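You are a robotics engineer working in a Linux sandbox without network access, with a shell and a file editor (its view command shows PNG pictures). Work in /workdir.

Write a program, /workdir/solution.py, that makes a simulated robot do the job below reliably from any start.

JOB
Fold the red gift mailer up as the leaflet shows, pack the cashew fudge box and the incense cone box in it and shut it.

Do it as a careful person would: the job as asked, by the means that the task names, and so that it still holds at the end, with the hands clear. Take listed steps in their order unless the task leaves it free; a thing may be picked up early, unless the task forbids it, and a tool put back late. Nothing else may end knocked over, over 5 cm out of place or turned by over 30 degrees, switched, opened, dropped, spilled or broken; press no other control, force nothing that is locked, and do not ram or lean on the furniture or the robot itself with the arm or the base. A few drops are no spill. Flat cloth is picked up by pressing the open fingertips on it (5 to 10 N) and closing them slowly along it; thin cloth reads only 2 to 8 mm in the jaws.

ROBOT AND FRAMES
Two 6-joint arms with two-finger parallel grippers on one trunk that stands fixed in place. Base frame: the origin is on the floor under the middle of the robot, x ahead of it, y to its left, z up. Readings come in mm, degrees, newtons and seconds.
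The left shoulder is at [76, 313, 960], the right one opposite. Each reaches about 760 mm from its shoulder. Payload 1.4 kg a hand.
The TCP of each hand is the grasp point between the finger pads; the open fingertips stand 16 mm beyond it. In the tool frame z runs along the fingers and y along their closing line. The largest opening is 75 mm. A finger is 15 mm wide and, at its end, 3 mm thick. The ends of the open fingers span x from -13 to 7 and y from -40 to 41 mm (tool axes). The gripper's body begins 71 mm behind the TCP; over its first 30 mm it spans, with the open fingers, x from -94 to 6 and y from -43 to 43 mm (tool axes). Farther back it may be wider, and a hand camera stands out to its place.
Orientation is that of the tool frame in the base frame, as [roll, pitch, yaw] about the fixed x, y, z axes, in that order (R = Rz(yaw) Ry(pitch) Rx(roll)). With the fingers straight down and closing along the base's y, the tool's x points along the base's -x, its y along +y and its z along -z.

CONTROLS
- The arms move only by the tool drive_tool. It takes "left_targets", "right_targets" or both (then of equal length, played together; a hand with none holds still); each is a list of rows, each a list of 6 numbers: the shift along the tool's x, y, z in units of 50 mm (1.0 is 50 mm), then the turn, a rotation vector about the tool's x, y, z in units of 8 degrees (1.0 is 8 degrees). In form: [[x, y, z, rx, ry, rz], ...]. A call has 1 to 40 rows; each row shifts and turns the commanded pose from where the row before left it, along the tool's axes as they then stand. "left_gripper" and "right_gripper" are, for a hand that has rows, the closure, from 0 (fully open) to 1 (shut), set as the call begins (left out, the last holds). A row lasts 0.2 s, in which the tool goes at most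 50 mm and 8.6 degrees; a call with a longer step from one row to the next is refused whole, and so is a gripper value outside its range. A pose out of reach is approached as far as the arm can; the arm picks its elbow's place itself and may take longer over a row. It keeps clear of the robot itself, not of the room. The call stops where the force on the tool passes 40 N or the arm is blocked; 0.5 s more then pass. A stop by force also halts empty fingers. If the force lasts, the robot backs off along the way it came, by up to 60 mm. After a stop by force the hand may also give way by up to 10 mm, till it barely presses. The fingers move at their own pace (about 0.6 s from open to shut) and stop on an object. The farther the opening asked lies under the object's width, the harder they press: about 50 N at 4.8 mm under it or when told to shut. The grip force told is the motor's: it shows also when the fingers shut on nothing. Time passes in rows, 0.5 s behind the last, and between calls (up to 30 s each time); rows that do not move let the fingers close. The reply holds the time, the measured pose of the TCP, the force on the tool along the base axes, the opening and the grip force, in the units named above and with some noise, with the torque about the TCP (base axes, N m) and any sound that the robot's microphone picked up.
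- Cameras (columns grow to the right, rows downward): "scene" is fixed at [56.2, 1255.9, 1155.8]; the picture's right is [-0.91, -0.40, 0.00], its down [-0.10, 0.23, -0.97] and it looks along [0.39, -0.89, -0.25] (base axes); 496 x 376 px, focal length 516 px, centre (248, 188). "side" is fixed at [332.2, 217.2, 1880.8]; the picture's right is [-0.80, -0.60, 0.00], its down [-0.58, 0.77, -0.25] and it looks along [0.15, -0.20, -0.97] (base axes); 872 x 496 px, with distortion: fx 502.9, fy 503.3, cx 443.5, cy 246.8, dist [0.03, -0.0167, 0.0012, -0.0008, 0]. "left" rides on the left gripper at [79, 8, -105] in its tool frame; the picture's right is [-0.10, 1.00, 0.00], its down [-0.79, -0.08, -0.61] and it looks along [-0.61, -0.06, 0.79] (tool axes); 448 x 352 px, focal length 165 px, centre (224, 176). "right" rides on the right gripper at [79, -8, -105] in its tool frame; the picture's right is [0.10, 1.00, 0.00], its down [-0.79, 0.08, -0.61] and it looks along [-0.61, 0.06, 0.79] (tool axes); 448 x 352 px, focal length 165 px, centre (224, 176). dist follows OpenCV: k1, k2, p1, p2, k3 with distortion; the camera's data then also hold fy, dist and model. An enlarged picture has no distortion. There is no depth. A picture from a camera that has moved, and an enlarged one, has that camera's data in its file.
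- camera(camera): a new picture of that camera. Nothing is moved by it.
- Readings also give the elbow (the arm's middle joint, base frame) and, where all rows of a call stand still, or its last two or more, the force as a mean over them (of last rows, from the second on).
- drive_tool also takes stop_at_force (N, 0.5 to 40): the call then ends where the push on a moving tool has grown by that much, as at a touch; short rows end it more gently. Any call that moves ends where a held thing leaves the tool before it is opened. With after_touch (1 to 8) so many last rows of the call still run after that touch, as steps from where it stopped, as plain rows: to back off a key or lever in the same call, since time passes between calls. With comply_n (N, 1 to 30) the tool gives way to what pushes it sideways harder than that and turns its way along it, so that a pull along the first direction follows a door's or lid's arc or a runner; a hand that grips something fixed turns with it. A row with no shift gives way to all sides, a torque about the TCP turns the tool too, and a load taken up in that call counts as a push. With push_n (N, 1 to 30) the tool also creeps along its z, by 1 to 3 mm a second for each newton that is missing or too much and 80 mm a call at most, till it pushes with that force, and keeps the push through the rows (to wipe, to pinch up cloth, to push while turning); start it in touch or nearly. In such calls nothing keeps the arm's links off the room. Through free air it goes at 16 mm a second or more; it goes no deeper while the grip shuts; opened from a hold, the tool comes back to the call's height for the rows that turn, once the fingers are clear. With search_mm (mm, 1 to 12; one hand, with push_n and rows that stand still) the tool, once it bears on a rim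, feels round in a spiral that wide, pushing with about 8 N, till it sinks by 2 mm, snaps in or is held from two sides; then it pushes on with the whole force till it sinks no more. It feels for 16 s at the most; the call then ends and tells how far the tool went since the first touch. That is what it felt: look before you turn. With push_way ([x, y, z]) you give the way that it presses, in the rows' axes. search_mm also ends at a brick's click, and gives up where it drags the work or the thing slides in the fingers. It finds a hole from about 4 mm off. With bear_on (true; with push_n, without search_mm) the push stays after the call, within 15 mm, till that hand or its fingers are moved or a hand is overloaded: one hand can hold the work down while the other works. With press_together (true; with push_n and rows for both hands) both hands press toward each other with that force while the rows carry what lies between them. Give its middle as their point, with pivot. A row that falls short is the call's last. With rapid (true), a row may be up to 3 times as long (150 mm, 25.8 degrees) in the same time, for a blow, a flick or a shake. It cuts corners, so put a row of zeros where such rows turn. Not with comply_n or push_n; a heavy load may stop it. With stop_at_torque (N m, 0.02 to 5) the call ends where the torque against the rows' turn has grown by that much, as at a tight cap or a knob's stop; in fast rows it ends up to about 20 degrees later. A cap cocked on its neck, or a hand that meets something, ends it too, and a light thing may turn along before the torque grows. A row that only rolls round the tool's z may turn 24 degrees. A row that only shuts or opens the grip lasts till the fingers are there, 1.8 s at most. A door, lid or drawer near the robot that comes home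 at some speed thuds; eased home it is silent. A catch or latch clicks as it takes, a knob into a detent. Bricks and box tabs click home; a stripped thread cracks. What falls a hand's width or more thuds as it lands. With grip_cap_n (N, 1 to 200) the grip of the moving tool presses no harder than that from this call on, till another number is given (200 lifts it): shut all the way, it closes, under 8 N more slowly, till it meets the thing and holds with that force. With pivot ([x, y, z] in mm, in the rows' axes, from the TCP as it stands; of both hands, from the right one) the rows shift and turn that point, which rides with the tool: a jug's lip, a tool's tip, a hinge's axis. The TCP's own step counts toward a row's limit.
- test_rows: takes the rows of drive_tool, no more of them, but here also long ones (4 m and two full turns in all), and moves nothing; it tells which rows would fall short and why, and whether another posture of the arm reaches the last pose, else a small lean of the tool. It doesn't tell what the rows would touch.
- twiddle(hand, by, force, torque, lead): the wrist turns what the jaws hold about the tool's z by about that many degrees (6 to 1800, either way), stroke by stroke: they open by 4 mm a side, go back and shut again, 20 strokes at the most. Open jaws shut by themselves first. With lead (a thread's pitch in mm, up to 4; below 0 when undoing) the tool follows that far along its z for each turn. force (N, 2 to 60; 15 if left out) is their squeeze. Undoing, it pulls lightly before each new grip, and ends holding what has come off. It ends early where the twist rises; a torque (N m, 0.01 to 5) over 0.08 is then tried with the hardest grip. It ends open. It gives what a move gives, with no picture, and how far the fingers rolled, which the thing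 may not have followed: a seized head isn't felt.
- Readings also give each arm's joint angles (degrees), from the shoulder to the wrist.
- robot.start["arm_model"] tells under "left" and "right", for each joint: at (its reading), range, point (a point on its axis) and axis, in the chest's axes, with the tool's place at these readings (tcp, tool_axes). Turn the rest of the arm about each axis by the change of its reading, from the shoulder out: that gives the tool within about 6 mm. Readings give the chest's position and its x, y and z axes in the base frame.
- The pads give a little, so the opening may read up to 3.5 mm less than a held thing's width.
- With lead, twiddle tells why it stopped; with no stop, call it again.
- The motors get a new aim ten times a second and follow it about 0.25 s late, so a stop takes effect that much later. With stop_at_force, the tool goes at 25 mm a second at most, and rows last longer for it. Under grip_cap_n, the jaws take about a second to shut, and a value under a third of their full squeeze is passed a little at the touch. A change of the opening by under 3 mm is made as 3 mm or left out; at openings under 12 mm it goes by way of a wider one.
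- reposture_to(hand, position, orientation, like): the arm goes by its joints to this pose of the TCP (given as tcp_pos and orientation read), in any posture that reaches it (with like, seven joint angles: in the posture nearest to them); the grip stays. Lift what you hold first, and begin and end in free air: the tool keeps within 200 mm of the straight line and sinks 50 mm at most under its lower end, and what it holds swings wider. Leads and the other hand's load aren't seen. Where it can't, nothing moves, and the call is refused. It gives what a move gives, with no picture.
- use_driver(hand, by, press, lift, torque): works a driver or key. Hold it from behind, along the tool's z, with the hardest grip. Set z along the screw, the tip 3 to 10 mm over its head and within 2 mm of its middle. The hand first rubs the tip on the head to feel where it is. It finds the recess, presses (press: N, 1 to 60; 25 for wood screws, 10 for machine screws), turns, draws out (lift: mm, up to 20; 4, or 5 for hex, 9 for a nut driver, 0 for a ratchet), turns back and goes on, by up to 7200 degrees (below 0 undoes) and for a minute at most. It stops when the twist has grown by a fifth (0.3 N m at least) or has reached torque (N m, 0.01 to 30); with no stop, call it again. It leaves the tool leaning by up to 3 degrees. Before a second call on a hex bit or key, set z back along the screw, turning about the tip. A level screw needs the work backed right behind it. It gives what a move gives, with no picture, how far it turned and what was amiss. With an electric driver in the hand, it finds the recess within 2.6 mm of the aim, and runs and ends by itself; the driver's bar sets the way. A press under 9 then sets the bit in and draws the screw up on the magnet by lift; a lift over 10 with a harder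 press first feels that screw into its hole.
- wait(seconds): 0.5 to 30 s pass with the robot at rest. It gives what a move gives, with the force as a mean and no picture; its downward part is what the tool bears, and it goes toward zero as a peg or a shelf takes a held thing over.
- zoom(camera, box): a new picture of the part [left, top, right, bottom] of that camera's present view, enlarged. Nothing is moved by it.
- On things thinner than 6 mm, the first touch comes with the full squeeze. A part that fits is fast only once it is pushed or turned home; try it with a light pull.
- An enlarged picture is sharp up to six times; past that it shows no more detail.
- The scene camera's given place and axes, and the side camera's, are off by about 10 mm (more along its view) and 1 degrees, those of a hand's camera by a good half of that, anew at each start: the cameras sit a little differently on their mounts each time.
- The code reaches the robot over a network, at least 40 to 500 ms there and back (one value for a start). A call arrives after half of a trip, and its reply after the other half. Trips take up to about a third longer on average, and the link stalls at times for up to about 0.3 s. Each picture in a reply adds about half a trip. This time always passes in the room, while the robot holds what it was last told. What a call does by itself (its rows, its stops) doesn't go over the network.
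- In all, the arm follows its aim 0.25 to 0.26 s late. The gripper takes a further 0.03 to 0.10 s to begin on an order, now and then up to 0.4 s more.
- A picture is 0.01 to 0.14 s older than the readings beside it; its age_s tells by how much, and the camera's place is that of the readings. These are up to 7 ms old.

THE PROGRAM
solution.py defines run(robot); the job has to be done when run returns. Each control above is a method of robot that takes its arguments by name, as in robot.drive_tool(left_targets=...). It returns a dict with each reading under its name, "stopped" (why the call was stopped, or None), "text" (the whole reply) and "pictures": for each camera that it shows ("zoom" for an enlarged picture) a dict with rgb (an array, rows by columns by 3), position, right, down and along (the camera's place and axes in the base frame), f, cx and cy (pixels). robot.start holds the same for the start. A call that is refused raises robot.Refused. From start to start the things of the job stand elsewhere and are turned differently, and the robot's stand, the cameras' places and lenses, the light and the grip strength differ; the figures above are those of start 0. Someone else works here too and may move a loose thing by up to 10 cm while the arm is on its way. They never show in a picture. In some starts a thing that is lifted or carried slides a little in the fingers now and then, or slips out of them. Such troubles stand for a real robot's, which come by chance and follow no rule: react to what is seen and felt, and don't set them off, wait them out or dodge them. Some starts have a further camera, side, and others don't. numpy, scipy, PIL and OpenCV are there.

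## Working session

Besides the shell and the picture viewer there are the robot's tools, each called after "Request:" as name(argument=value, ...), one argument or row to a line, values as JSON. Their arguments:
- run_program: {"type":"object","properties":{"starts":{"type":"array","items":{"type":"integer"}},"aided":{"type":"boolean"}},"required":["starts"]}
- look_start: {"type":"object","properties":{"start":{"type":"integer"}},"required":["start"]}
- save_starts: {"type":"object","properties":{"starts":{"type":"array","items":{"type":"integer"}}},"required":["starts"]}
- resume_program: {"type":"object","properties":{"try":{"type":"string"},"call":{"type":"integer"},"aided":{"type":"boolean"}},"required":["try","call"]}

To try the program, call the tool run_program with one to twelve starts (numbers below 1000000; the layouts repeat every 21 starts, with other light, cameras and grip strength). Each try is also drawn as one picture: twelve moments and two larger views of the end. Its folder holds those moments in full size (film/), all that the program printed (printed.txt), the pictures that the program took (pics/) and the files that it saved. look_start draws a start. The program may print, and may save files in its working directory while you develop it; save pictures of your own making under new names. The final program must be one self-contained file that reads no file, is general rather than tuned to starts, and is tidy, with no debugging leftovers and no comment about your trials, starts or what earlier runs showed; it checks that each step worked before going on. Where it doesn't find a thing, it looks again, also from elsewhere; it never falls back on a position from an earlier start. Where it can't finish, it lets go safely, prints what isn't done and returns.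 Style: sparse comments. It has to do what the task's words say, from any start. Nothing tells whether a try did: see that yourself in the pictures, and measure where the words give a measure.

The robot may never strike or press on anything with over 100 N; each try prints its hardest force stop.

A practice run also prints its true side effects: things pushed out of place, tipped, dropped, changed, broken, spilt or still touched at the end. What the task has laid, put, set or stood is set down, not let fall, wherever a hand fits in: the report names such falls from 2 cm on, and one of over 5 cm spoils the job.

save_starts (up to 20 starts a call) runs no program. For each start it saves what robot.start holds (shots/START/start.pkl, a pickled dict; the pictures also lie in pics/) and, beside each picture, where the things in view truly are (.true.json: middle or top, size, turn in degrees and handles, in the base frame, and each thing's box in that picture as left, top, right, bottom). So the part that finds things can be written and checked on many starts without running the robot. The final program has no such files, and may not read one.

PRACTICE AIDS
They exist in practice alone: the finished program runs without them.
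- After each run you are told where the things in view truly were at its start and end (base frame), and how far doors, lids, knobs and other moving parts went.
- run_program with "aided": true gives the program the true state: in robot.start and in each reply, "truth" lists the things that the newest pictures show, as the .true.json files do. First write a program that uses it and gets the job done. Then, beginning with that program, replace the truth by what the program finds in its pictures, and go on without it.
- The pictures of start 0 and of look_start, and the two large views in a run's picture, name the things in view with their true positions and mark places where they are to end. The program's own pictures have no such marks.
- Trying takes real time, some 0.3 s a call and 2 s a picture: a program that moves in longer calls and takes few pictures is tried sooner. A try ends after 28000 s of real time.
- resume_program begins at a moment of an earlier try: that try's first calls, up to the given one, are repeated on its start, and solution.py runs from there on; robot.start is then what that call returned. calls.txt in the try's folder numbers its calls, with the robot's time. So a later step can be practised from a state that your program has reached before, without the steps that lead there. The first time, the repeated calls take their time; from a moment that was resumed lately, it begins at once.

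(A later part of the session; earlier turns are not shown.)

```bash
cd /workdir && cat src/c_shape.py src/c_space.py src/f_job.py
```

```text
# ------------------------------------------------------------------ shapes

CARD = 3.0
SIDES = {"L": -1, "R": 1}
WALLS = {"F": -1, "B": 1}
LOCKED = {"outer": 90, "top": 81, "inner": 99, "earF": 90, "earB": 90}


def cut_blank():
    """Panels as (parent, hinge point, hinge axis, outline); x runs along the box and y toward the lid."""
    def mirrored(half):
        return half + [(-x, y) for x, y in half[::-1]]

    ear = [(100.5, 65.3), (154, 65.3), (157.8, 69), (157.8, 106.3), (133, 120.3), (100.5, 122.3)]
    wing = [(92.8, 127.6), (100.2, 128.3), (109.5, 131.9), (118.5, 138.7), (128.5, 149.3), (138.6, 164.1),
            (146.3, 177.8), (146.3, 218.3), (92.8, 237.3)]
    cuts = {
        "base": (None, (0, 0), (1, 0), mirrored([(103.2, -61.5), (103.2, 61.5)])),
        "F": ("base", (0, -61.5), (-1, 0),
              mirrored([(3, -114.5), (8, -118), (10.5, -124.5), (100.5, -124.5), (100.5, -61.5)])),
        "B": ("base", (0, 61.5), (1, 0), mirrored([(100.5, 61.5), (100.5, 124.6)])),
        "lid": ("B", (0, 124.6), (1, 0), mirrored([(92.8, 124.6), (92.8, 244.1)])),
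        "tuck": ("lid", (0, 244.1), (1, 0),
                 mirrored([(87.8, 244.1), (87.8, 279), (86.2, 287.4), (81.4, 294.4), (74.4, 299.2), (66, 300.8)]))}
    for n, s in SIDES.items():
        for name, parent, hinge, outline in (
                ("earF", "F", 99.9, vec(ear) * (1, -1)), ("earB", "B", 99.9, ear), ("wing", "lid", 92, wing),
                ("outer", "base", 103.2, [(103.2, -62), (166.3, -63), (166.3, 63), (103.2, 62)]),
                ("top", "outer" + n, 166.3, [(166.3, -59), (173.2, -58.7), (173.2, 58.7), (166.3, 59)]),
                ("inner", "top" + n, 173.2, [(173.2, -58.7), (234.8, -56), (234.8, 56), (173.2, 58.7)])):
            cuts[name + n] = (parent, (s * hinge, 0), (0, -s), vec(outline) * (s, 1))
    panels = {}
    for name, (parent, hinge, axis, outline) in cuts.items():
        outline = vec(outline)
        outline = outline[::int(np.sign(cv2.contourArea(np.float32(outline), True)))]
        panels[name] = (parent, vec(*hinge, 0), vec(*axis, 0), np.c_[outline, np.zeros(len(outline))])
    return panels


PANELS = cut_blank()
CREASES = list(PANELS)[1:]


def panel_poses(folds, place=np.eye(4)):
    poses = {None: place @ shift(0, 0, CARD / 2)}
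    for name, (parent, hinge, axis, _) in PANELS.items():
        R = about(int(axis[1] != 0), axis.sum() * folds.get(name, 0))
        poses[name] = poses[parent] @ pose(R, hinge - R @ hinge)
    return poses


def block(xs, ys, zs):
    return vec([(x, y, z) for x in xs for y in ys for z in zs])


def rod(a, b, radius):
    R = facing(b - a, (.3, .5, .8))
    ring = radius * about(2, np.arange(0, 360, 45))[:, :, 0] @ R.T
    return np.r_[a + ring, b + ring]


def hand_parts(opening):
    """Corners of the convex parts of a hand, in the tool's frame."""
    cuts = [(16, -7, 3), (-6, -25, 5.5), (-27, -50, 13), (-46, -96, 22), (-65, -96, 23)]
    parts = [np.concatenate([block((x, 7), (s * opening / 2, s * (opening / 2 + y)), [z]) for z, x, y in pair])
             for s in (-1, 1) for pair in zip(cuts, cuts[1:])]
    return parts + [block((-95, 7), (-43, 43), (-60, -82)), block((-93, -70), (-15, 15), (-82, -104)),
                    block((-15, 70), (-12, 12), (-124, -110)), block((68, 102), (-20, 20), (-133, -96))]


def arm_parts(arm, q, opening):
    T = arm.tool(q)
    ideal, P, X = arm.chain(q)
    wrist = carry(T, WRIST)
    swivel = T[:3, :3] @ ideal[:3, :3].T @ X[4] * arm.side
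    return [carry(T, part) for part in hand_parts(opening)] + [
        rod(carry(T, (-44, 0, -82)), carry(T, (-44, 0, -195)), 31), rod(wrist + 30 * swivel, wrist + 98 * swivel, 35),
        rod(wrist + 45 * swivel, P[3], 28), rod(P[3] - 36 * X[3], P[3] + 36 * X[3], 35),
        rod(P[3], P[2] + 60 * np.cross(unit(P[3] - P[2]), X[2]), 32), rod(P[2], P[1], 42)]


# -------------------------------------------------------------- free space

def panel_dots(outline, cell=5):
    (x0, y0, _), (x1, y1, _) = outline.min(0), outline.max(0)
    inside = [(x, y, 0) for x in np.arange(x0, x1, cell) for y in np.arange(y0, y1, cell)
              if cv2.pointPolygonTest(np.float32(outline[:, :2]), (x, y), False) > 0]
    rim = [np.linspace(a, b, int(norm(b - a) / cell) + 2)[1:] for a, b in zip(outline, np.roll(outline, -1, 0))]
    return np.concatenate([inside] + rim)


PANEL_DOTS = {name: panel_dots(panel[3]) for name, panel in PANELS.items()}
BEAM = vec([(-80, -405, 700), (157, 405, 895)])


def hand_balls(opening):
    """Balls (x, y, z, radius) that cover a hand, in the tool's frame."""
    fingers = [(13, -8, 3, 3.5), (4, -17, 4.5, 5), (-7, -26, 6, 6), (-19, -41, 10, 7.5), (-33, -64, 16, 10),
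               (-51, -96, 22, 13)]
    balls = [(x, s * (opening + thick) / 2, z, r) for z, back, thick, r in fingers for s in (-1, 1)
             for x in np.linspace(back + r, 8 - r, int((7 - back) / r / 1.5) + 1)]
    balls += [(x, y, -71, 14) for x in np.linspace(-83, -5, 5) for y in (-31, 0, 31)]
    balls += [(x, 0, -117, 13) for x in (0, 18, 36, 54)] + [(-44, 0, z, 33) for z in (-110, -140, -170)]
    return vec(balls + [(85, 0, -115, 27), (-80, 0, -93, 17)])


def arm_balls(arm, q):
    """Centres and radii of balls that cover an arm, for one posture or many."""
    T, P, X = arm.chain(q + arm.slack(q, 0, arm.error))
    P, X = np.moveaxis(P, -2, 0), np.moveaxis(X, -2, 0)
    hand = np.r_[hand_balls(arm.width if len(arm.load) else arm.opening), arm.load]
    swivel = arm.side * X[4]
    rods = [(P[4] + 45 * swivel, P[4] + 72 * swivel, 38, 2), (P[4] + 45 * swivel, P[3], 28, 3),
            (P[3] - 14 * X[3], P[3] + 14 * X[3], 39, 2), (P[2], (P[1] + P[2]) / 2, 45, 4),
            (P[3], P[2] + 60 * np.cross(unit(P[3] - P[2]), X[2]), 34, 8)]
    links = np.concatenate([np.linspace(a, b, n, axis=-2) for a, b, _, n in rods], -2)
    centres = np.concatenate([hand[:, :3] @ np.swapaxes(T[..., :3, :3], -1, -2) + T[..., None, :3, 3], links], -2)
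    return carry(arm.footing(arm.error), centres), np.r_[hand[:, 3], [r for _, _, r, n in rods for _ in range(n)]]


class Space:
    """How far an arm stays from the trunk, the table, given dots and the other arm in given postures."""

    CELL = 8
    FAR = 675

    def __init__(self, arm, table, dots, other=None, postures=()):
        self.arm, self.table = arm, table
        self.corner = vec(-40, -640, table - 16)
        cells = np.float32(self.corner) + self.CELL * np.moveaxis(np.indices((100, 180, 70), np.float32), 0, -1)
        free = np.ones(cells.shape[:3], bool)
        free[self.index(np.r_[dots, [self.corner]], free)] = False
        for q in postures:
            for centre, radius in zip(*arm_balls(other, q)):
                near = tuple(slice(max(i - 7, 0), i + 8) for i in self.index(centre, free))
                free[near] &= norm(cells[near] - centre) > radius + 14
        self.field = distance_transform_edt(free, self.CELL)

    def index(self, P, grid):
        cell = np.clip(np.rint((P - self.corner) / self.CELL), 0, vec(grid.shape) - 1)
        return tuple(np.moveaxis(cell.astype(int), -1, 0))

    def distance(self, P):
        trunk = norm(P - np.clip(P, *BEAM)) - 8
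        return np.minimum(self.field[self.index(P, self.field)], np.minimum(trunk, self.FAR - P[..., 0]))

    def clearance(self, q):
        P, radius = arm_balls(self.arm, q)
        return (np.minimum(self.distance(P), P[..., 2] - self.table - 22) - radius).min(-1)

    def route(self, start, end, margin=24):
        """A short way through the joints' space, low where the hand is laden, as a list of stops."""
        rng = np.random.default_rng(0)
        size, parts = vec(8, 7, 6, 4, 3, 1.5), sind(np.linspace(4, 86, 19)[:, None]) ** 2
        ends = self.clearance(vec(start, end)) - 4
        best, via = np.inf, np.linspace(start, end, 4)[1:3]
        for spread in (0, 50, 120, 200, 120, 60, 200, 100, 40, 25):
            jump = rng.normal(size=(80, 1, 6)) + 0.6 * rng.normal(size=(80, 2, 6))
            vias = np.clip(via + spread * jump[:80 if spread else 1] / size, LOWEST + 2, HIGHEST - 2)
            stops = np.concatenate([0 * vias[:, :1] + start, vias, 0 * vias[:, :1] + end], 1)
            q = (stops[:, :-1, None] + parts * np.diff(stops, axis=1)[:, :, None]).reshape(len(stops), -1, 6)
            need = np.minimum(ends[0] + 0.1 * norm((q - start) * size), ends[1] + 0.1 * norm((q - end) * size))
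            lack = np.maximum(np.minimum(need, margin) - self.clearance(q), 0)
            cost = norm(np.diff(stops, axis=1) * size).sum(1) + 60 * lack.max(1) + 10 * lack.sum(1)
            if len(self.arm.load):
                cost += 4 * self.arm.chain(q)[0][..., 2, 3].max(1)
            k = cost.argmin()
            if cost[k] < best:
                best, via, worst = cost[k], vias[k], lack[k].max()
            if worst == 0 and spread < 100:
                break
        if worst > 0.7 * margin:
            raise Failed(f"no free way for the {self.arm.name} arm")
        return [*via, end]


def crowding(arm, T, card, table, others):
    """How much room the arm lacks with its working point at the poses T; only the fingertips may touch."""
    q = arm.angles(T @ shift(-arm.point))
    P, radius = arm_balls(arm, q)
    wish = radius + np.interp(radius, (3.5, 5, 6, 10, 14), (-9, -1, 2.5, 8, 13))
    lacks = [wish + CARD / 2 - card.query(P, distance_upper_bound=62)[0], 1.3 * (wish + table - P[..., 2] + 4 * (radius > 7)),
             0.7 * (radius + 24 - norm(P - np.clip(P, *BEAM))),
             1.3 * (vec(10, 10, 20, 12, 10, 10) - room_in_joints(q))]
    lacks += [0.6 * (radius + size + 30 - tree.query(P, distance_upper_bound=125)[0]) for size, tree in others]
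    return sum(np.maximum(lack.max(-1), 0) ** 2 for lack in lacks)


def ease(arm, poses, mailers, other, postures, freedom=30):
    """Turn the hand away from the wished poses, smoothly and as little as gives it room."""
    rng = np.random.default_rng(0)
    cards = [cKDTree(mailer.dots()) for mailer in mailers]
    P, radius = arm_balls(other, vec(postures))
    others = [(size, cKDTree(P[:, (radius > low) & (radius <= high)].reshape(-1, 3)))
              for low, size, high in ((0, 7, 10), (10, 14, 20), (20, 31, 33), (33, 38, 99))]
    wished = vec(poses)[:, None]
    turns = np.zeros((len(poses), 3))
    for spread in freedom * vec(1, 0.45, 0.2):
        tries = turns[:, None] + unit(rng.normal(size=(160, 3))) * np.linspace(0, 1, 160)[:, None] ** 0.45 * spread
        choices = wished @ pose(rot(tries.reshape(-1, 3)).reshape(len(poses), -1, 3, 3))
        total, before = np.zeros(1), []
        for i, card in enumerate(cards):
            steps = total + (norm(tries[i, :, None] - tries[i - 1]) / 6) ** 2 * (i > 0)
            before.append(steps.argmin(1))
            total = (steps.min(1) + (norm(tries[i]) / 10) ** 2
                     + crowding(arm, choices[i], card, mailers[i].place[2, 3], others))
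        picks = [total.argmin()]
        for links in before[:0:-1]:
            picks.insert(0, links[picks[0]])
        turns = tries[range(len(picks)), picks]
    return choices[range(len(picks)), picks]


# -------------------------------------------------- work on the mailer, in its frame

def at(p, R, force=(0, 0, 0)):
    return pose(R, p), vec(force)


class Flap:
    """A fingertip's poses and forces in polar coordinates about a crease."""

    def __init__(self, arm, folds, name, along):
        parent, hinge, axis, _ = PANELS[name]
        self.arm = arm
        self.frame = panel_poses(folds)[parent] @ pose(facing(EZ, axis), hinge + along * np.abs(axis))
        self.axes = self.frame[:3, :3]

    def polar(self, angle, radius, R, inward=0, across=0, up=0):
        _, out, round_ = (self.axes @ about(0, angle)).T
        return at(self.frame[:3, 3] + radius * out + up * EZ, R, across * round_ - inward * out)

    def arc(self, angle, radius, hand, inward=0, across=0, up=0):
        """hand: tilt toward the crease, dip of one corner of the fingertip, turn."""
        tilt, dip, turn = (*hand, 0, 0)[:3]
        R = about(2, -turn * self.arm.side) @ lean(0, -tilt, 90 + 90 * self.arm.side) @ about(1, dip)
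        return self.polar(angle, radius, self.axes @ R, inward, across, up)


class Bench:
    """Looking at the mailer, reaching it and holding it."""

    def __init__(self, robot):
        self.body = Body(robot)
        self.left, self.right = self.body.left, self.body.right
        self.mailer = self.table = self.holder = self.laid = None
        self.cameras = []

    def views(self):
        return ([take_view(self.body, arm) for arm in self.body.arms.values()]
                + [camera.view(self.mailer.dots()) for camera in self.cameras])

    def overviews(self):
        return [camera.view(block((220, 850), (-480, 600), [self.table.z])) for camera in self.cameras]

    def look(self, *unsure):
        """Find the mailer anew, and the angles of the folds named."""
        mailer, share = fit_mailer(self.views(), self.mailer, unsure)
        if share < 0.5:
            raise Failed("the mailer does not look as expected")
        self.mailer = mailer

    def world(self, stop):
        T, force = stop if isinstance(stop, tuple) else (stop, np.zeros(3))
        return self.mailer.place @ T, self.mailer.place[:3, :3] @ force

    def where(self, arm, q=None):
        return inv(self.mailer.place) @ arm.tool(q) @ shift(arm.point)

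    def read(self, flap):
        _, y, z = carry(inv(flap.frame), self.where(flap.arm)[:3, 3])
        return atand(z, y), np.hypot(y, z)

    def move(self, arm, *way, **pace):
        self.body.move(arm, *map(self.world, way), **pace)

    def follow(self, arm, *way, **pace):
        self.body.follow(arm, *map(self.world, way), **pace)

    def go(self, arm, q):
        if np.abs(q - arm.goal).max() > 0.5 or abs(arm.width - arm.opening) > 5:
            other = self.body.other(arm)
            space = Space(arm, self.table.z, self.mailer.dots(), other, [other.goal])
            self.body.swing(arm, *space.route(arm.goal, q))

    def park(self, arm, turn=0):
        arm.opening, q = 75, PARK + (turn, 0, 0, 0, 0, 0)
        self.go(arm, q)
        if arm.adrift:
            self.body.reposture(arm, q)

    def travel(self, arm, stop):
        """Bring the arm's working point to a pose through free air."""
        self.go(arm, arm.reach([self.world(stop)[0]])[0])

    def approach(self, *stops):
        """Travel to the mailer, and after it if it has been moved meanwhile."""
        for _ in range(3):
            before = self.mailer.place
            for arm, stop in stops:
                self.travel(arm, stop)
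            self.look()
            if apart(before, self.mailer.place) < 14:
                return
            if apart(before, self.mailer.place) > 50:
                break
        raise Failed("the mailer has been moved")

    def press_on(self, arm, spot, R, force):
        self.move(arm, at((*spot, 12), R), at((*spot, 4), R, (0, 0, -5)), at((*spot, 4), R, force))

    def lift_off(self, arm, *way, up=90):
        T = self.where(arm)
        self.move(arm, (T, arm.force * (0, 0, 0.7)), T, *(way or [shift(0, 0, up) @ T]))

    def pinch(self, arm, T, opening, back):
        arm.opening, arm.point = opening, TIP
        self.approach((arm, T @ shift(0, 0, -back)))
        self.move(arm, T, step=8)
        self.body.grip(arm, 0, 4, grip_cap_n=200)
        if not 1 < arm.width < 6:
            raise Failed("the card is not in the jaws")

    def let_go(self, arm, opening=40, back=55):
        self.body.grip(arm, opening)
        self.move(arm, self.where(arm, arm.goal) @ shift(0, 0, -back))

    def clamp(self, arm, bear=15):
        """Hold the mailer down by its front wall."""
        if self.holder is not arm:
            self.unclamp()
            self.park(self.body.other(arm))
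            self.pinch(arm, CLAMPS[arm.name], 40, 50)
            self.holder = arm
        if abs(arm.force[2] + bear) > 1:
            self.move(arm, (self.where(arm, arm.goal), -bear * EZ))

    def unclamp(self):
        if self.holder:
            self.clamp(self.holder, 0)
            arm, self.holder = self.holder, None
            self.let_go(arm)

    def tow(self, arm, wish, margin=18, within=20):
        """Slide the mailer by its front wall to a free place near the wished one."""
        goal = self.table.spot(self.mailer, wish, margin)
        for _ in range(2):
            if apart(self.mailer.place, goal) < within:
                return
            self.clamp(arm, 0)
            self.park(self.body.other(arm))
            start, hold = self.mailer.place, self.where(arm, arm.goal)
            ways = [[pose(blend(start, goal, f)[:3, :3], blend(start, goal, f + lead * f * (1 - f))[:3, 3])
                     for f in np.linspace(0, 1, 9)] for lead in (0, 1.2, -1.2)]
            way = min(ways, key=lambda way: sum(self.table.lack(Mailer(T, self.mailer.folds)) for T in way))
            self.body.move(arm, *(way @ hold), step=10, turn=5)
            self.mailer.place = goal
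            self.look()
            if norm((self.where(arm) - hold)[:3, 3]) > 12 or arm.width < 1:
                self.unclamp()

    def back_off(self):
        """Let go of everything and take both hands away."""
        arms = sorted(self.body.arms.values(), key=lambda arm: (arm is self.holder, norm(arm.force)))
        busy = [arm for arm in arms if norm((arm.goal - PARK)[1:]) > 8]
        for arm in busy + [arm for arm in arms if arm not in busy]:
            with contextlib.suppress(Failed):
                if arm in busy:
                    T = self.where(arm)
                    self.move(arm, T)
                    arm.load = arm.load[:0]
                    self.body.grip(arm, min(75, arm.width + 14))
                    self.move(arm, T @ shift(0, 0, -30))
                    self.move(arm, shift(0, 0, 20) @ T @ shift(0, 0, -60))
            with contextlib.suppress(Failed):
                self.park(arm)
        self.holder = None


CLAMPS = {"left": pose(lean(15, 0, 180), (-55, -61.5, 40)), "right": pose(lean(-28, 0, 0), (45, -61.5, 40))}
```

```bash
cd /workdir && sed -n 1,290p src/g_steps.py
```

```text
# --------------------------------------------------------------- the steps

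ATTEMPTS = 5

# Where the arms reach the mailer best for each kind of work: x, y and turn.
FOR_WALLS, FOR_EARS, FOR_ROLLING = (433, 188, -4), (377, 250, -94), (400, 202, -92)
FOR_PACKING = (390, 140, -122), (382, 165, -120), (372, 190, -116)
FOR_SHUTTING = (435, 200, -10)
FOR_WINGS = {"L": (415, 195, -80), "R": (415, 200, -92)}

# The hand's lean at each angle of a flap that it folds.
LEANS = {
    "earFL": [(-62, 10, 25, 15), (-20, 12, 30, 12), (20, 20, 27, 3), (70, 30, 10, 0), (110, 30, -3, -10),
              (160, 27, -13, -30)],
    "earBL": [(-62, 20, -5, -110), (-20, 22, -8, -100), (20, 38, 3, -75), (70, 38, 16, -60), (110, 34, 26, -43),
              (160, 28, 39, -28)],
    "earFR": [(-62, -14, 20, 0), (-20, -17, 26, 0), (20, -35, 30, 0), (70, -48, 15, -25), (110, -48, 3, -45),
              (160, -46, -8, -55)],
    "earBR": [(-62, -50, -10, -90), (-20, -45, -13, -90), (20, -41, 0, -105), (70, -40, 10, -120),
              (110, -35, 25, -135), (148, -31, 40, -138)],
    "wingL": [(-30, 20, -8, -75), (0, 25, -10, -75), (40, 28, -5, -60), (80, 28, 5, -45), (120, 25, 18, -30),
              (145, 25, 28, -15), (170, 25, 35, -15)],
    "wingR": [(-30, -40, -10, -150), (0, -45, -15, -150), (40, -35, -5, -150), (80, -28, 5, -150),
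              (120, -25, 20, -140), (145, -25, 30, -135), (170, -30, 40, -145)]}


def lean_at(name, angle):
    angles, *columns = vec(LEANS[name]).T
    return lean(*[np.interp(angle, angles, column) for column in columns])


class Job(Bench):
    """The steps of the leaflet; attempt counts the repeats of each."""

    def hand_of(self, name):
        return self.left if name[-1] == "L" else self.right

    def survey(self, attempt):
        self.mailer, views = Gauge(self.body).calibrate(10 + 3 * attempt)
        self.table, self.cameras = Table(views, self.mailer), []
        before, share = fit_mailer(views[:2], self.mailer, [])
        self.look()
        if share < 0.5 or apart(before.place, self.mailer.place) > 7:
            raise Failed("the blank has been moved")
        cameras = [FixedCamera(self.body, name) for name in self.body.robot.start["pictures"] if name not in HANDS]
        self.cameras = [camera for camera in cameras if camera.align(self.mailer)]
        wide = self.overviews()
        self.table = Table(views + 3 * wide, self.mailer)
        boxes = [spot_box(views[1::-1] + wide + views[:1:-1], name, self.mailer) for name in GOODS]
        if all(place is not None for place in boxes):
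            self.table.mark_tray(*[place[:3, 3] for place in boxes])

    def slide_blank(self, attempt, within=20):
        arm, goal = self.left, self.table.spot(self.mailer, FOR_WALLS)
        for _ in range(5):
            if apart(self.mailer.place, goal) < within + 6 * attempt:
                return
            leg, pad = plan_slide(arm, self.table, self.mailer, goal)
            arm.opening, arm.point = 75, TIP
            self.approach((arm, shift(0, 0, 65) @ pad))
            if apart(self.mailer.place, leg[0]) > 12:
                continue
            self.move(arm, shift(0, 0, 8) @ pad, (pad, -20 * EZ))
            way = leg @ pad
            ahead = unit(np.gradient(way[:, :3, 3], axis=0))
            self.body.move(arm, *zip(way, 7.5 * ahead - 20 * EZ), step=4)
            T = arm.tool() @ shift(TIP) @ inv(pad)
            self.mailer.place = flat_pose(*T[:2, 3], yaw_of(T), self.table.z)
            self.lift_off(arm, up=65)
            self.look()
        raise Failed("the blank does not come to its place")

    def ready(self, flap, length):
        flap.arm.opening, flap.arm.point = 75, vec(-5, 37.5 * flap.arm.side, 16)
        return flap.arm, flap.arc(0, length + 8, (5,), up=60)

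    def scoop(self, flap, length):
        """Raise a flat flap's edge by friction and tilt one fingertip in under it."""
        arm, upright = flap.arm, (4.5, 0, 6)
        for push in (5, 5.8, 6.6):
            self.move(arm, self.ready(flap, length)[1], flap.arc(0, length + 7, upright, up=6))
            self.move(arm, *[flap.arc(0, length + gap, upright, force, 3 - push, -1.5)
                             for gap, force in ((7, 0), (1, 3), (-1, push))], step=3)
            edge, lift = self.read(flap)[1], (push, 0.7, 12.5)
            if edge > length - 14:
                self.move(arm, flap.arc(0, edge, upright, push), *[flap.arc(0, edge, hand, *lift) for hand in (
                    upright, (3, -25, 8), (15, -25, 0))], step=3, turn=3)
                if self.read(flap)[1] > edge - 12:
                    break
            self.move(arm, shift(0, 0, 25) @ self.where(arm))
        else:
            raise Failed("the fingertip slips over the edge")
        for hand in ((30, -24, -6), (46, -20, -10), (52, -20, -8), (58, -18, -8)):
            self.move(arm, flap.arc(0, edge, hand, *lift), turn=3)
            if hand[0] > 40 and self.read(flap)[1] < edge - 4:
                return

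    def crease_front(self, attempt):
        arm, other, R = self.right, self.left, lean(0, -30, 180)
        flap = Flap(arm, {}, "F", -70)
        self.slide_blank(attempt, 40)
        other.opening, other.point = 0, TIP
        self.approach((other, at((-60, 80, 70), R)), self.ready(flap, 63))
        self.press_on(other, (-60, 80), R, (0, -3, -20))
        self.scoop(flap, 63)
        self.move(arm, flap.arc(0, 57, (54, -20, -8), 2, 0.7, 14), flap.arc(0, 48, (56, -15, -5), 1.5, 0.7, 12),
                  flap.arc(0, 47, (54, -12, -4), up=6), step=4, turn=3)
        self.lift_off(other, at((-60, 80, 38), R), at((-60, 5, 40), R))
        self.press_on(other, (-60, 5), R, (0, -3, -22))
        self.move(arm, flap.arc(15, 49, (50, -12, -4), 1, 5), step=4, turn=3)
        for force in (6, 8, 10, 12):
            self.move(arm, flap.arc(28, 52, (50, -8, -3), 1, force), step=4, turn=3)
            if self.read(flap)[0] > 26:
                break
        self.move(arm, flap.arc(43, 50, (50, -6), 0, 4.5), flap.arc(10, 55, (48,)), flap.arc(10, 75, (48,)),
                  flap.arc(40, 110, (40,)), step=6)
        self.lift_off(other)

    def crease_back(self, attempt):
        arm, other, R = self.left, self.right, lean(5, 38, 180)
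        flap = Flap(arm, {}, "B", -40)
        self.slide_blank(attempt, 45)
        other.opening, other.point = 0, TIP
        self.approach(self.ready(flap, 239.3), (other, at((-40, -22, 70), R)))
        self.press_on(other, (-40, -22), R, (0, 3, -22))
        self.scoop(flap, 239.3)
        self.move(arm, flap.arc(8, 236, (50, -20, -8), 2, 1.5), flap.arc(20, 230, (52, -25, -3), 1.5, 2),
                  flap.arc(35, 222, (50, -25), 1, 2), flap.arc(50, 220, (45, -25), 0, 1),
                  flap.arc(68, 220, (45, -25), 0, 1), step=8, turn=3)
        self.move(arm, *[flap.arc(a, 220, (48, -25)) for a in (55, 40, 20)], flap.arc(20, 260, (38, -25)))
        self.lift_off(other, up=60)

    def crank(self, flap, angles, radius, hand, force):
        """Push a wall round, harder where it trails."""
        for angle in angles:
            for _ in range(3):
                self.move(flap.arm, flap.arc(angle, radius, hand(angle), 0, force), step=7)
                lag = angle - self.read(flap)[0]
                force = np.clip(force + 0.15 * np.radians(lag) * radius, 0, 11)
                if lag < 15:
                    break

    def overfold(self, flap, radius, hand, top, slant):
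        """Press a wall far past upright, so that it springs back to upright."""
        force, angle, way = 10, 138, flap.axes @ (0, -sind(slant), -cosd(slant))
        while angle < top - 1 and force < 32:
            force = min(force + np.clip((top - angle) / 2, 2, 6), 32)
            self.move(flap.arm, (flap.arc(min(angle + 6, top), radius, hand)[0], force * way), rest=1)
            angle, reached = self.read(flap)
            if not radius - 20 < reached < radius + 15:
                break
        self.move(flap.arm, (flap.arc(145, radius, hand)[0], 7 * way))

    def raise_back(self, attempt):
        arm, other, R, hand = self.left, self.right, lean(0, 52, 180), (50, -33)
        flap, start = Flap(arm, {}, "B", -40), self.mailer.folds["B"]
        if start < 60:
            self.slide_blank(attempt, 50)
            angles = np.linspace(max(start - 12, 7), 92, 8)
            way = [flap.arc(angles[0], 265, hand)] + [flap.arc(a, 215, hand, 0, max(a - 20, 0) / 60) for a in angles]
        else:
            way = [flap.arc(min(start, 90) - 18, 140, hand)]
        arm.opening, other.opening, arm.point, other.point = 0, 0, TIP, TIP
        self.approach((arm, way[0]), (other, at((-40, -40, 55), R)))
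        self.press_on(other, (-40, -40), R, (0, 3, -20))
        self.move(arm, *way, flap.arc(90, 140, hand, 1, 2), flap.arc(88, 56, hand, 2, 4))
        self.crank(flap, (100, 115, 130), 53, lambda a: (95 - a / 2, a / 4 - 42), 4.5)
        self.move(arm, (flap.arc(135, 53, (28, -9))[0], vec(0, -3.3, -9)))
        self.lift_off(other, at((-40, -75, 38), R), at((-40, -150, 70), lean(0, 58, 180)),
                      at((20, -235, 80), lean(0, 40, 180)))
        self.mailer.folds["B"] = 145
        self.go(other, PARK)
        self.overfold(flap, 53, (20, -5), 162 + 4 * attempt, 18)
        self.move(arm, *[flap.arc(a, 55, (90 - a / 2, -15), (a - 85) / 25, (a - 85) / 16) for a in (130, 115, 100, 85)],
                  flap.arc(62, 65, (50, -20)), step=6)
        self.move(arm, self.where(arm, arm.goal) @ shift(0, 0, -60))

    def raise_front(self, attempt):
        arm, other, R = self.right, self.left, lean(11, 5, 180)
        flap, start = Flap(arm, {}, "F", -25), min(self.mailer.folds["F"], 85)
        low = max(8, start - 17)
        arm.opening, other.opening, arm.point, other.point = 0, 0, TIP, TIP
        self.approach((arm, flap.arc(max(40, low), 110, (45,))), (other, at((-62, 12, 75), R)))
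        self.press_on(other, (-62, 12), R, (0, -2, -20))
        self.move(arm, flap.arc(low + 4, 78, (48,)), flap.arc(low - 1, 72, (48,)), flap.arc(low + 1, 58, (48,)))
        self.move(arm, flap.arc(low + 2, 50, (51, -4)))
        self.crank(flap, np.arange(136, low + 10, -18)[::-1], 48, lambda a: (52, -4), 4.5 if start < 50 else 2)
        self.move(arm, (flap.arc(141, 50, (50, -4))[0], vec(0, 4, -11)))
        self.lift_off(other, at((-80, 10, 80), R), at((-145, 3, 130), lean(5, 2, 180)))
        self.overfold(flap, 48, (34, -4), 162 + 4 * attempt, 13)
        self.move(arm, *[flap.arc(a, 50, (40, -4), (a - 85) / 25, (a - 85) / 14) for a in (130, 115, 100, 85)],
                  flap.arc(60, 55, (40,)), step=6)
        self.move(arm, flap.arc(60, 110, (30,)))

    def eased(self, arm, name, angles, way):
        other, start = self.body.other(arm), self.mailer.folds[name]
        poses = ease(arm, [self.world(stop)[0] for stop in way],
                     [self.mailer.bent(**{name: max(a + 8, start)}) for a in angles], other, [other.goal])
        return [(T, force) for T, (_, force) in zip(inv(self.mailer.place) @ poses, way)]

    def fold_ear(self, attempt, name):
        arm = self.hand_of(name)
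        self.tow(self.left, FOR_EARS)
        self.clamp(self.body.other(arm))
        folds, top = self.mailer.folds, LEANS[name][-1][0] + 4 * attempt
        start = min(folds[name], 90)

        def stop(a, radius, height):
            flap = Flap(arm, folds, name, WALLS[name[-2]] * (61.5 + height))
            return flap.polar(a, radius, lean_at(name, a), across=np.clip((a - start) / 50, 0, 1))

        angles = np.r_[start - 30, np.arange(top, start - 25, -20)[::-1]]
        arm.opening, arm.point = 0, TIP
        way = self.eased(arm, name, angles, [stop(start - 30, 47, 38)] + [
            stop(a, np.interp(a, (20, 100), (43, 38)), np.interp(a, (20, 65, top), (13, 21, 10))) for a in angles[1:]])
        self.travel(arm, way[0])
        self.follow(arm, *way[1:])
        back = [shift(0, 0, max(way[-1][0][2, 3] - T[2, 3], -5) * (a > 85)) @ T
                for a, (T, _) in zip(angles, way) if a > 45][::-1]
        self.move(arm, *back, shift(0, 0, 60) @ back[-1] @ shift(0, 0, -20))

    def crease_side(self, attempt, side):
        """One hand tips the mailer, so that a finger of the other gets under its side and can raise it."""
        arm, name, s = self.hand_of(side), "outer" + side, SIDES[side]
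        other, flap, hand = self.body.other(arm), Flap(arm, {}, name, -13), (50, -20)
        self.tow(self.left, FOR_ROLLING if side == "L" else FOR_EARS)
        self.clamp(other, 0)
        arm.opening, arm.point = 60, vec(-5, 30 * arm.side, 16)
        self.approach((arm, flap.arc(0, 155, hand, up=50)))
        hold = self.where(other, other.goal)
        self.move(other, pose(about(1, -s * (7 + attempt)), (-103 * s, 0, 5)) @ shift(103 * s, 0, 0) @ hold, step=5, turn=2)
        self.move(arm, flap.arc(0, 150, hand, up=8), flap.arc(0, 112, hand, up=8), step=8)
        self.move(other, (hold, vec(1.5 * s, 0, -15)))
        self.move(arm, flap.arc(20, 114, (52, -25), 1.5, 2), flap.arc(35, 114, (50, -25), 1, 2),
                  *[flap.arc(a, 112, (tilt, -25), 0, 1.5) for a, tilt in ((50, 45), (70, 32), (88, 25))], step=8, turn=3)
        self.move(arm, flap.arc(70, 112, (30, -25)), flap.arc(50, 112, (45, -25)), flap.arc(33, 114, (52, -25)),
                  flap.arc(33, 152, (50, -25)), step=10)

    def roll_side(self, attempt, side):
        """Stand the outer wall up, roll the inner wall over the ears and squeeze till both tabs click."""
        arm, s = self.hand_of(side), SIDES[side]
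        self.tow(self.left, FOR_ROLLING)
        self.clamp(self.body.other(arm))

        def stop(inside, z, tilt=0, push=0, down=0, v=-8):
            return at((s * (103.2 - inside), v, z), about(1, s * tilt) @ lean(0, 26, -90), (-s * push, 0, -down))

        def jaws(opening):
            arm.opening, arm.point = opening, vec(0, s * opening / 2, 16)

        low, tilt = min(self.mailer.folds["outer" + side], 55) - 11, 12 * (s > 0)
        jaws(56)
        self.travel(arm, stop(-145, 110, 25))
        self.move(arm, stop(-146 * cosd(low - 3), 146 * sind(low - 3), 28), stop(-116 * cosd(low), 116 * sind(low), 28),
                  stop(-76, 82, 28, 0.3, -0.3), stop(-44, 100, 24, 0.6), stop(-8, 105, 18, 1, 0.5), step=9)
        self.follow(arm, stop(10, 104, 14, 2.2, 2), stop(24, 98, 8 + tilt / 2, 2.8, 3.5), stop(35, 88, 4 + tilt, 2, 4),
                    stop(41, 76, tilt, 1, 4), stop(42, 65, tilt, 0, 4), most=5, step=5)
        for a in (115, 135, 150, 162):
            jaws(11 + 35 * sind(a))
            self.move(arm, stop(8 + 35 * sind(a), 68 + 35 * cosd(a), tilt * sind(a), 0, 4 * sind(a)), rest=1, step=5)
        self.body.heard, arm.point = "", TIP
        for z in (19, 35) * 3:
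            arm.opening = 28
            self.move(arm, stop(5, z, v=-2), step=8, rest=1)
            self.body.grip(arm, 8, 5)
            self.move(arm, stop(3.5, z - 8, down=11, v=-2), step=3, rest=1)
            self.move(arm, stop(3.5, z - 4, v=-2))
            if self.body.heard.count("click") > 1:
                break
        self.body.grip(arm, 36)
        self.move(arm, stop(3.5, 85, v=-8), stop(-25, 115, v=-35))

    def pack(self, attempt, name):
        arm = self.right
        self.unclamp()
        self.park(self.left, -25)
        place = self.seek(name)
        if self.is_packed(name, place, attempt):
            return
        self.make_room(name, place)
        place, hold = self.pick(name, place)
        try:
            self.body.move(arm, shift(0, 0, 45) @ place @ hold)
            self.approach((arm, self.berth(name, 90) @ hold))
            self.set_down(name, lambda z: self.mailer.place @ self.berth(name, z) @ hold)
        except Failed:
            self.check_hold(name)
            self.travel(arm, inv(self.mailer.place) @ shift(0, 0, 45) @ place @ hold)
```

```bash
cd /workdir && sed -n 290,530p src/g_steps.py
```

```text
            self.travel(arm, inv(self.mailer.place) @ shift(0, 0, 45) @ place @ hold)
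            self.set_down(name, lambda z: shift(0, 0, z / 2) @ place @ hold)
            raise
        place = self.peer_in(name)
        if not self.is_packed(name, self.seek(name) if place is None else place, attempt + 1):
            raise Failed("the box does not lie well in the mailer")

    def berth(self, name, z):
        """A box's place in the mailer, z above where it is let go: the first at the back, the second before it."""
        size, u, v, floor, roll = GOODS[name], 8, 22, CARD, 22
        if name != FIRST:
            v, roll = np.clip(self.laid[:, 1].min() - 25, -29, -23), -7
            if self.laid[:, 1].min() < -11:
                (u, v, _), floor, roll = np.clip(self.laid.mean(0), (-25, -15, 0), (25, 2, 0)), CARD + GOODS[FIRST][2], 0
        middle = (u + 3 * max(z - 80, 0), np.interp(z, (0, 80, 90), (v, min(v, 10), -42)),
                  floor + z + size[1] / 2 * abs(sind(roll)) + size[2] / 2 * cosd(roll))
        return pose(about(0, roll), middle) @ shift(0, 0, -size[2] / 2)

    def over_mailer(self, place, margin=0):
        return (np.abs(carry(inv(self.mailer.place), place[:3, 3])[:2]) < vec(75, 52) + margin).all()

    def is_packed(self, name, place, attempt):
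        corners = carry(inv(self.mailer.place) @ place, CORNERS * GOODS[name])
        if name == FIRST:
            self.laid = corners
        tidy = np.abs(corners[:, 0]).max() < 95 and corners[:, 1].min() > (-14 if name == FIRST else -60)
        return self.over_mailer(place) and (tidy or attempt > 2)

    def peer_in(self, name):
        self.right.opening, self.right.point = 75, TIP
        self.travel(self.right, pose(lean(-25, 0, -90), (35, -72, 120)))
        return find_box(take_view(self.body, self.right), name, self.mailer)

    def seek(self, name):
        for turn in (0, 35, -30):
            self.park(self.right, turn)
            place = find_box(take_view(self.body, self.right), name, self.mailer)
            if place is None:
                place = spot_box(self.overviews()[::-1] + [take_view(self.body, self.left)], name, self.mailer)
            if place is None or self.over_mailer(place, 30):
                with contextlib.suppress(Failed):
                    near = self.peer_in(name)
                    place = place if near is None else near
            if place is not None:
                return place
        raise Failed("the box is not to be seen")

    def best_hold(self, name, place, mailer):
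        """The cost of the best way to take a box and to pack it, how to face the box and the hand's pose on it."""
        arm, (_, width, height), options = self.right, GOODS[name], []
        card, berths = cKDTree(mailer.dots()), mailer.place @ vec([self.berth(name, z) for z in (0, 80, 90)])

        def cost(poses, gap):
            arm.opening, arm.point = width + gap, TIP
            short = np.maximum(vec(4, 4, 16, 4, 4, 4) - room_in_joints(arm.angles(poses @ shift(-TIP))), 0).max()
            return crowding(arm, poses, card, self.table.z, []).sum() + 6 * short ** 2

        for tilt in (28, 22, 34, 40, 12):
            hold = pose(lean(-tilt, 0, 0), (-4, 0, height - 10.5))
            packing = cost(berths @ hold, 6) + abs(tilt - 27)
            for half, roll in np.ndindex(2, 3):
                turn, roll = about(2, 180 * half), 9 * roll - 9
                poses = shift([(0, 0, 0), (0, 0, 50)]) @ place @ pose(turn @ about(0, roll))
                taking = cost(poses @ hold, 14 if self.over_mailer(place) else 23) + 25 * abs(roll)
                options.append((packing + 2 * taking, pose(turn @ about(0, roll)), hold))
        return min(options, key=lambda option: option[0])

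    def make_room(self, name, place):
        """Bring the mailer to where the right hand reaches it and has room to take the box."""
        if not self.over_mailer(place):
            spots = [self.table.spot(self.mailer, wish) for wish in FOR_PACKING] + [self.mailer.place]
            costs = [self.best_hold(name, place, Mailer(spot, self.mailer.folds))[0] for spot in spots]
            best = spots[np.argmin(costs + np.r_[[60] * len(FOR_PACKING), 0])]
            self.tow(self.right, (*best[:2, 3], yaw_of(best)), 12)
            self.unclamp()
            self.park(self.left, -25)

    def pick(self, name, place):
        """Take a box across its width; gives its place and the hand's pose on it."""
        arm = self.right
        for _ in range(5):
            before, (_, turn, hold) = place, self.best_hold(name, place, self.mailer)
            self.travel(arm, inv(self.mailer.place) @ shift(0, 0, 45) @ place @ turn @ hold)
            place = find_box(take_view(self.body, arm), name, self.mailer)
            place = self.seek(name) if place is None else place
            place = min(place, place @ flat_pose(0, 0, 180), key=lambda T: apart(T, before))
            if apart(place, before) < 25 and norm(arm.at() - place[:3, 3]) < 80:
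                break
        else:
            raise Failed("the box is not where it was seen")
        place = place @ turn
        for z in (25, 0):
            self.body.move(arm, shift(0, 0, z) @ place @ hold, step=8)
            self.body.settle(arm, 1.5, 3)
        self.body.grip(arm, 0, 8, grip_cap_n=12)
        balls = block(np.linspace(-0.4, 0.4, 5), (-0.27, 0.27), (0.25, 0.75)) * GOODS[name]
        arm.load = np.c_[carry(shift(TIP) @ inv(hold), balls), [12] * len(balls)]
        self.check_hold(name)
        return place, hold

    def check_hold(self, name):
        if not len(self.right.load) or abs(self.right.width - GOODS[name][1]) > 7:
            raise Failed("the box is not in the jaws")

    def set_down(self, name, above):
        arm = self.right
        self.check_hold(name)
        self.body.move(arm, above(80), above(8), step=8)
        self.body.settle(arm, 1.5, 3)
        self.body.move(arm, (above(0), -3 * EZ), step=3)
        arm.load = arm.load[:0]
        self.body.grip(arm, GOODS[name][1] + 6, 4, grip_cap_n=200)
        self.body.move(arm, above(80), above(90), step=9)

    def fold_wing(self, attempt, side):
        arm, name = self.hand_of(side), "wing" + side
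        self.tow(self.body.other(arm), FOR_WINGS[side])
        self.clamp(self.body.other(arm))
        folds = self.mailer.folds
        angles = np.r_[-30, -30, np.linspace(0, 165 + 2 * attempt, 12)]
        arm.opening, arm.point = 0, TIP
        way = self.eased(arm, name, angles, [
            Flap(arm, folds, name, 174.6 + 40 * (i == 0)).polar(a, 38, lean_at(name, a), np.interp(a, (0, 30, 60, 90), (0, 1, 1, 0)),
                                                                np.interp(a, (0, 30, 60), (0, 4, 3)))
            for i, a in enumerate(angles)])
        self.travel(arm, way[0])
        self.follow(arm, *way[1:], most=4, insist=6)
        self.move(arm, (way[-1][0], 2 * way[-1][1]), rest=1)
        back = [T for a, (T, _) in zip(angles, way) if a > 50][::-1]
        self.move(arm, *back, back[-1] @ shift(0, 0, -40))

    def fold_tuck(self, attempt):
        arm = self.left
        self.tow(arm, FOR_SHUTTING)
        self.unclamp()

        def hold(angle):
            return panel_poses(self.mailer.folds | {"tuck": angle})["tuck"] @ pose(
                facing((sind(48), -cosd(48), 0), -EY), (-15, 270, 0))

        self.pinch(arm, hold(self.mailer.folds["tuck"]), 45, 60)
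        self.move(arm, *[(hold(a), vec(0, back, -8)) for a, back in ((0, 0), (25, 2.5), (50, 1.5), (80, 1.5))], turn=4)
        self.move(arm, (hold(60), vec(0, 0.5, -6)), hold(44))
        self.let_go(arm, 30, 60)

    def on_lid(self, panel, reach, lid, bend, roll, press=0, off=0):
        T = panel_poses(self.mailer.folds | {"lid": lid, "tuck": bend})[panel]
        return at(carry(T, PANELS[panel][1] + (-15, reach, -2.5 - off)), about(0, -roll) @ lean(20, 0, 180), press * T[:3, 2])

    def tuck_in(self):
        """One finger bends the tuck in, the other pushes the lid; the hand carries both down."""
        arm, on, tuck = self.left, self.on_lid, self.mailer.folds["tuck"]

        def jaws(opening, finger):
            arm.opening, arm.point = opening, vec(6, finger * opening / 2, 16)

        jaws(75, -1)
        self.approach((arm, on("tuck", 44, 0, tuck, 35, off=25)))
        self.follow(arm, on("tuck", 44, 0, tuck, 35), on("tuck", 42, 10, tuck + 6, 35, 2.5),
                    on("tuck", 40, 14, 68, 35, 5), on("tuck", 39, 10, 92, 35, 6), on("tuck", 39, 7, 110, 35, 5.5))
        jaws(49, -1)
        self.move(arm, on("tuck", 39, 7, 113, 35, 5.5), rest=2)
        self.follow(arm, *[(on("tuck", 39, lid, 116, max(42 - lid, -33))[0], vec(0, back, -down)) for lid, back, down in (
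            (16, -0.5, 6), (26, -1.5, 6.5), (38, -0.5, 6), (50, 0.5, 5.5), (60, 1, 5), (68, 1, 4.5), (78, 0.5, 4.5))])
        jaws(49, 1)
        reach = norm(self.where(arm)[1:3, 3] - (61.5, 64.6))
        for opening, lid, roll in ((49, 76, -18), (58, 77, 0), (75, 78, 4)):
            jaws(opening, 1)
            self.move(arm, on("lid", reach, lid, 0, roll, 6.5), turn=4, rest=1)
        return reach

    def shut_lid(self, attempt):
        arm, lid = self.left, self.mailer.folds["lid"]
        if lid < 20:
            self.tow(arm, FOR_SHUTTING, within=35)
        if lid > 70:
            reach, arm.opening, arm.point = 105, 0, TIP
            self.approach((arm, self.on_lid("lid", reach, lid, 0, 0, off=40)))
        else:
            self.unclamp()
            reach = self.tuck_in()
        self.move(arm, *[self.on_lid("lid", reach, 90, 0, 4, press) for press in (7, 14 + 2 * attempt)], step=4, rest=1)
        self.lift_off(arm)
        self.park(arm)

    def steps(self):
        """Title, action, the folds that should result, and the good and the bearable angle of the first."""
        yield "find the blank", self.survey
        yield "lay the blank ready", self.slide_blank
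        yield "crease the front wall", self.crease_front, {"F": 19}, (11, 9)
        yield "crease the back wall", self.crease_back, {"B": 25}, (15, 12)
        yield "stand the back wall up", self.raise_back, {"B": 93, "earBL": -37, "earBR": -37}, (89, 80)
        yield "stand the front wall up", self.raise_front, {"F": 88, "earFL": -20, "earFR": -20}, (84, 76)
        for hand, side in (("right", "R"), ("left", "L")):
            for wall, name in (("back", "earB" + side), ("front", "earF" + side)):
                yield f"fold the {wall} {hand} ear in", partial(self.fold_ear, name=name), {name: 86}, (72, 60)
        for hand, side in (("right", "R"), ("left", "L")):
            yield f"fold the {hand} wall up", partial(self.crease_side, side=side), {"outer" + side: 41}, (28, 20)
            yield (f"lock the {hand} wall", partial(self.roll_side, side=side),
                   {"outer" + side: 90, "top" + side: 80, "inner" + side: 99}, (82, 80))
        for name in GOODS:
            yield "pack the " + name, partial(self.pack, name=name)
        for hand, side in (("left", "L"), ("right", "R")):
            yield f"fold the {hand} wing", partial(self.fold_wing, side=side), {"wing" + side: 92}, (86, 78)
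        yield "fold the tuck flap", self.fold_tuck, {"tuck": 39}, (28, 22)
        yield "shut the lid", self.shut_lid, {"lid": 90, "tuck": 89}, (86, 84)

    def carry_out(self, title, action, folds=(), least=()):
        def done(attempt):
            self.look(*folds)
            return folds and self.mailer.folds[next(iter(folds))] > np.interp(attempt, (0, 2), least)

        for attempt in range(ATTEMPTS):
            try:
                if attempt:
                    self.back_off()
                    if action != self.survey and done(attempt - 1):
                        return True
                action(attempt)
                self.mailer.folds.update(folds)
                if not folds or done(attempt):
                    return True
            except (Failed, self.body.robot.Refused) as trouble:
                print(f"{title}: {trouble}")
        return False


def run(robot):
    job = Job(robot)
    steps = list(job.steps())
    while steps and job.carry_out(*steps[0]):
        steps.pop(0)
    job.back_off()
    if steps:
        print("Not done: " + ", ".join(step[0] for step in steps))
```

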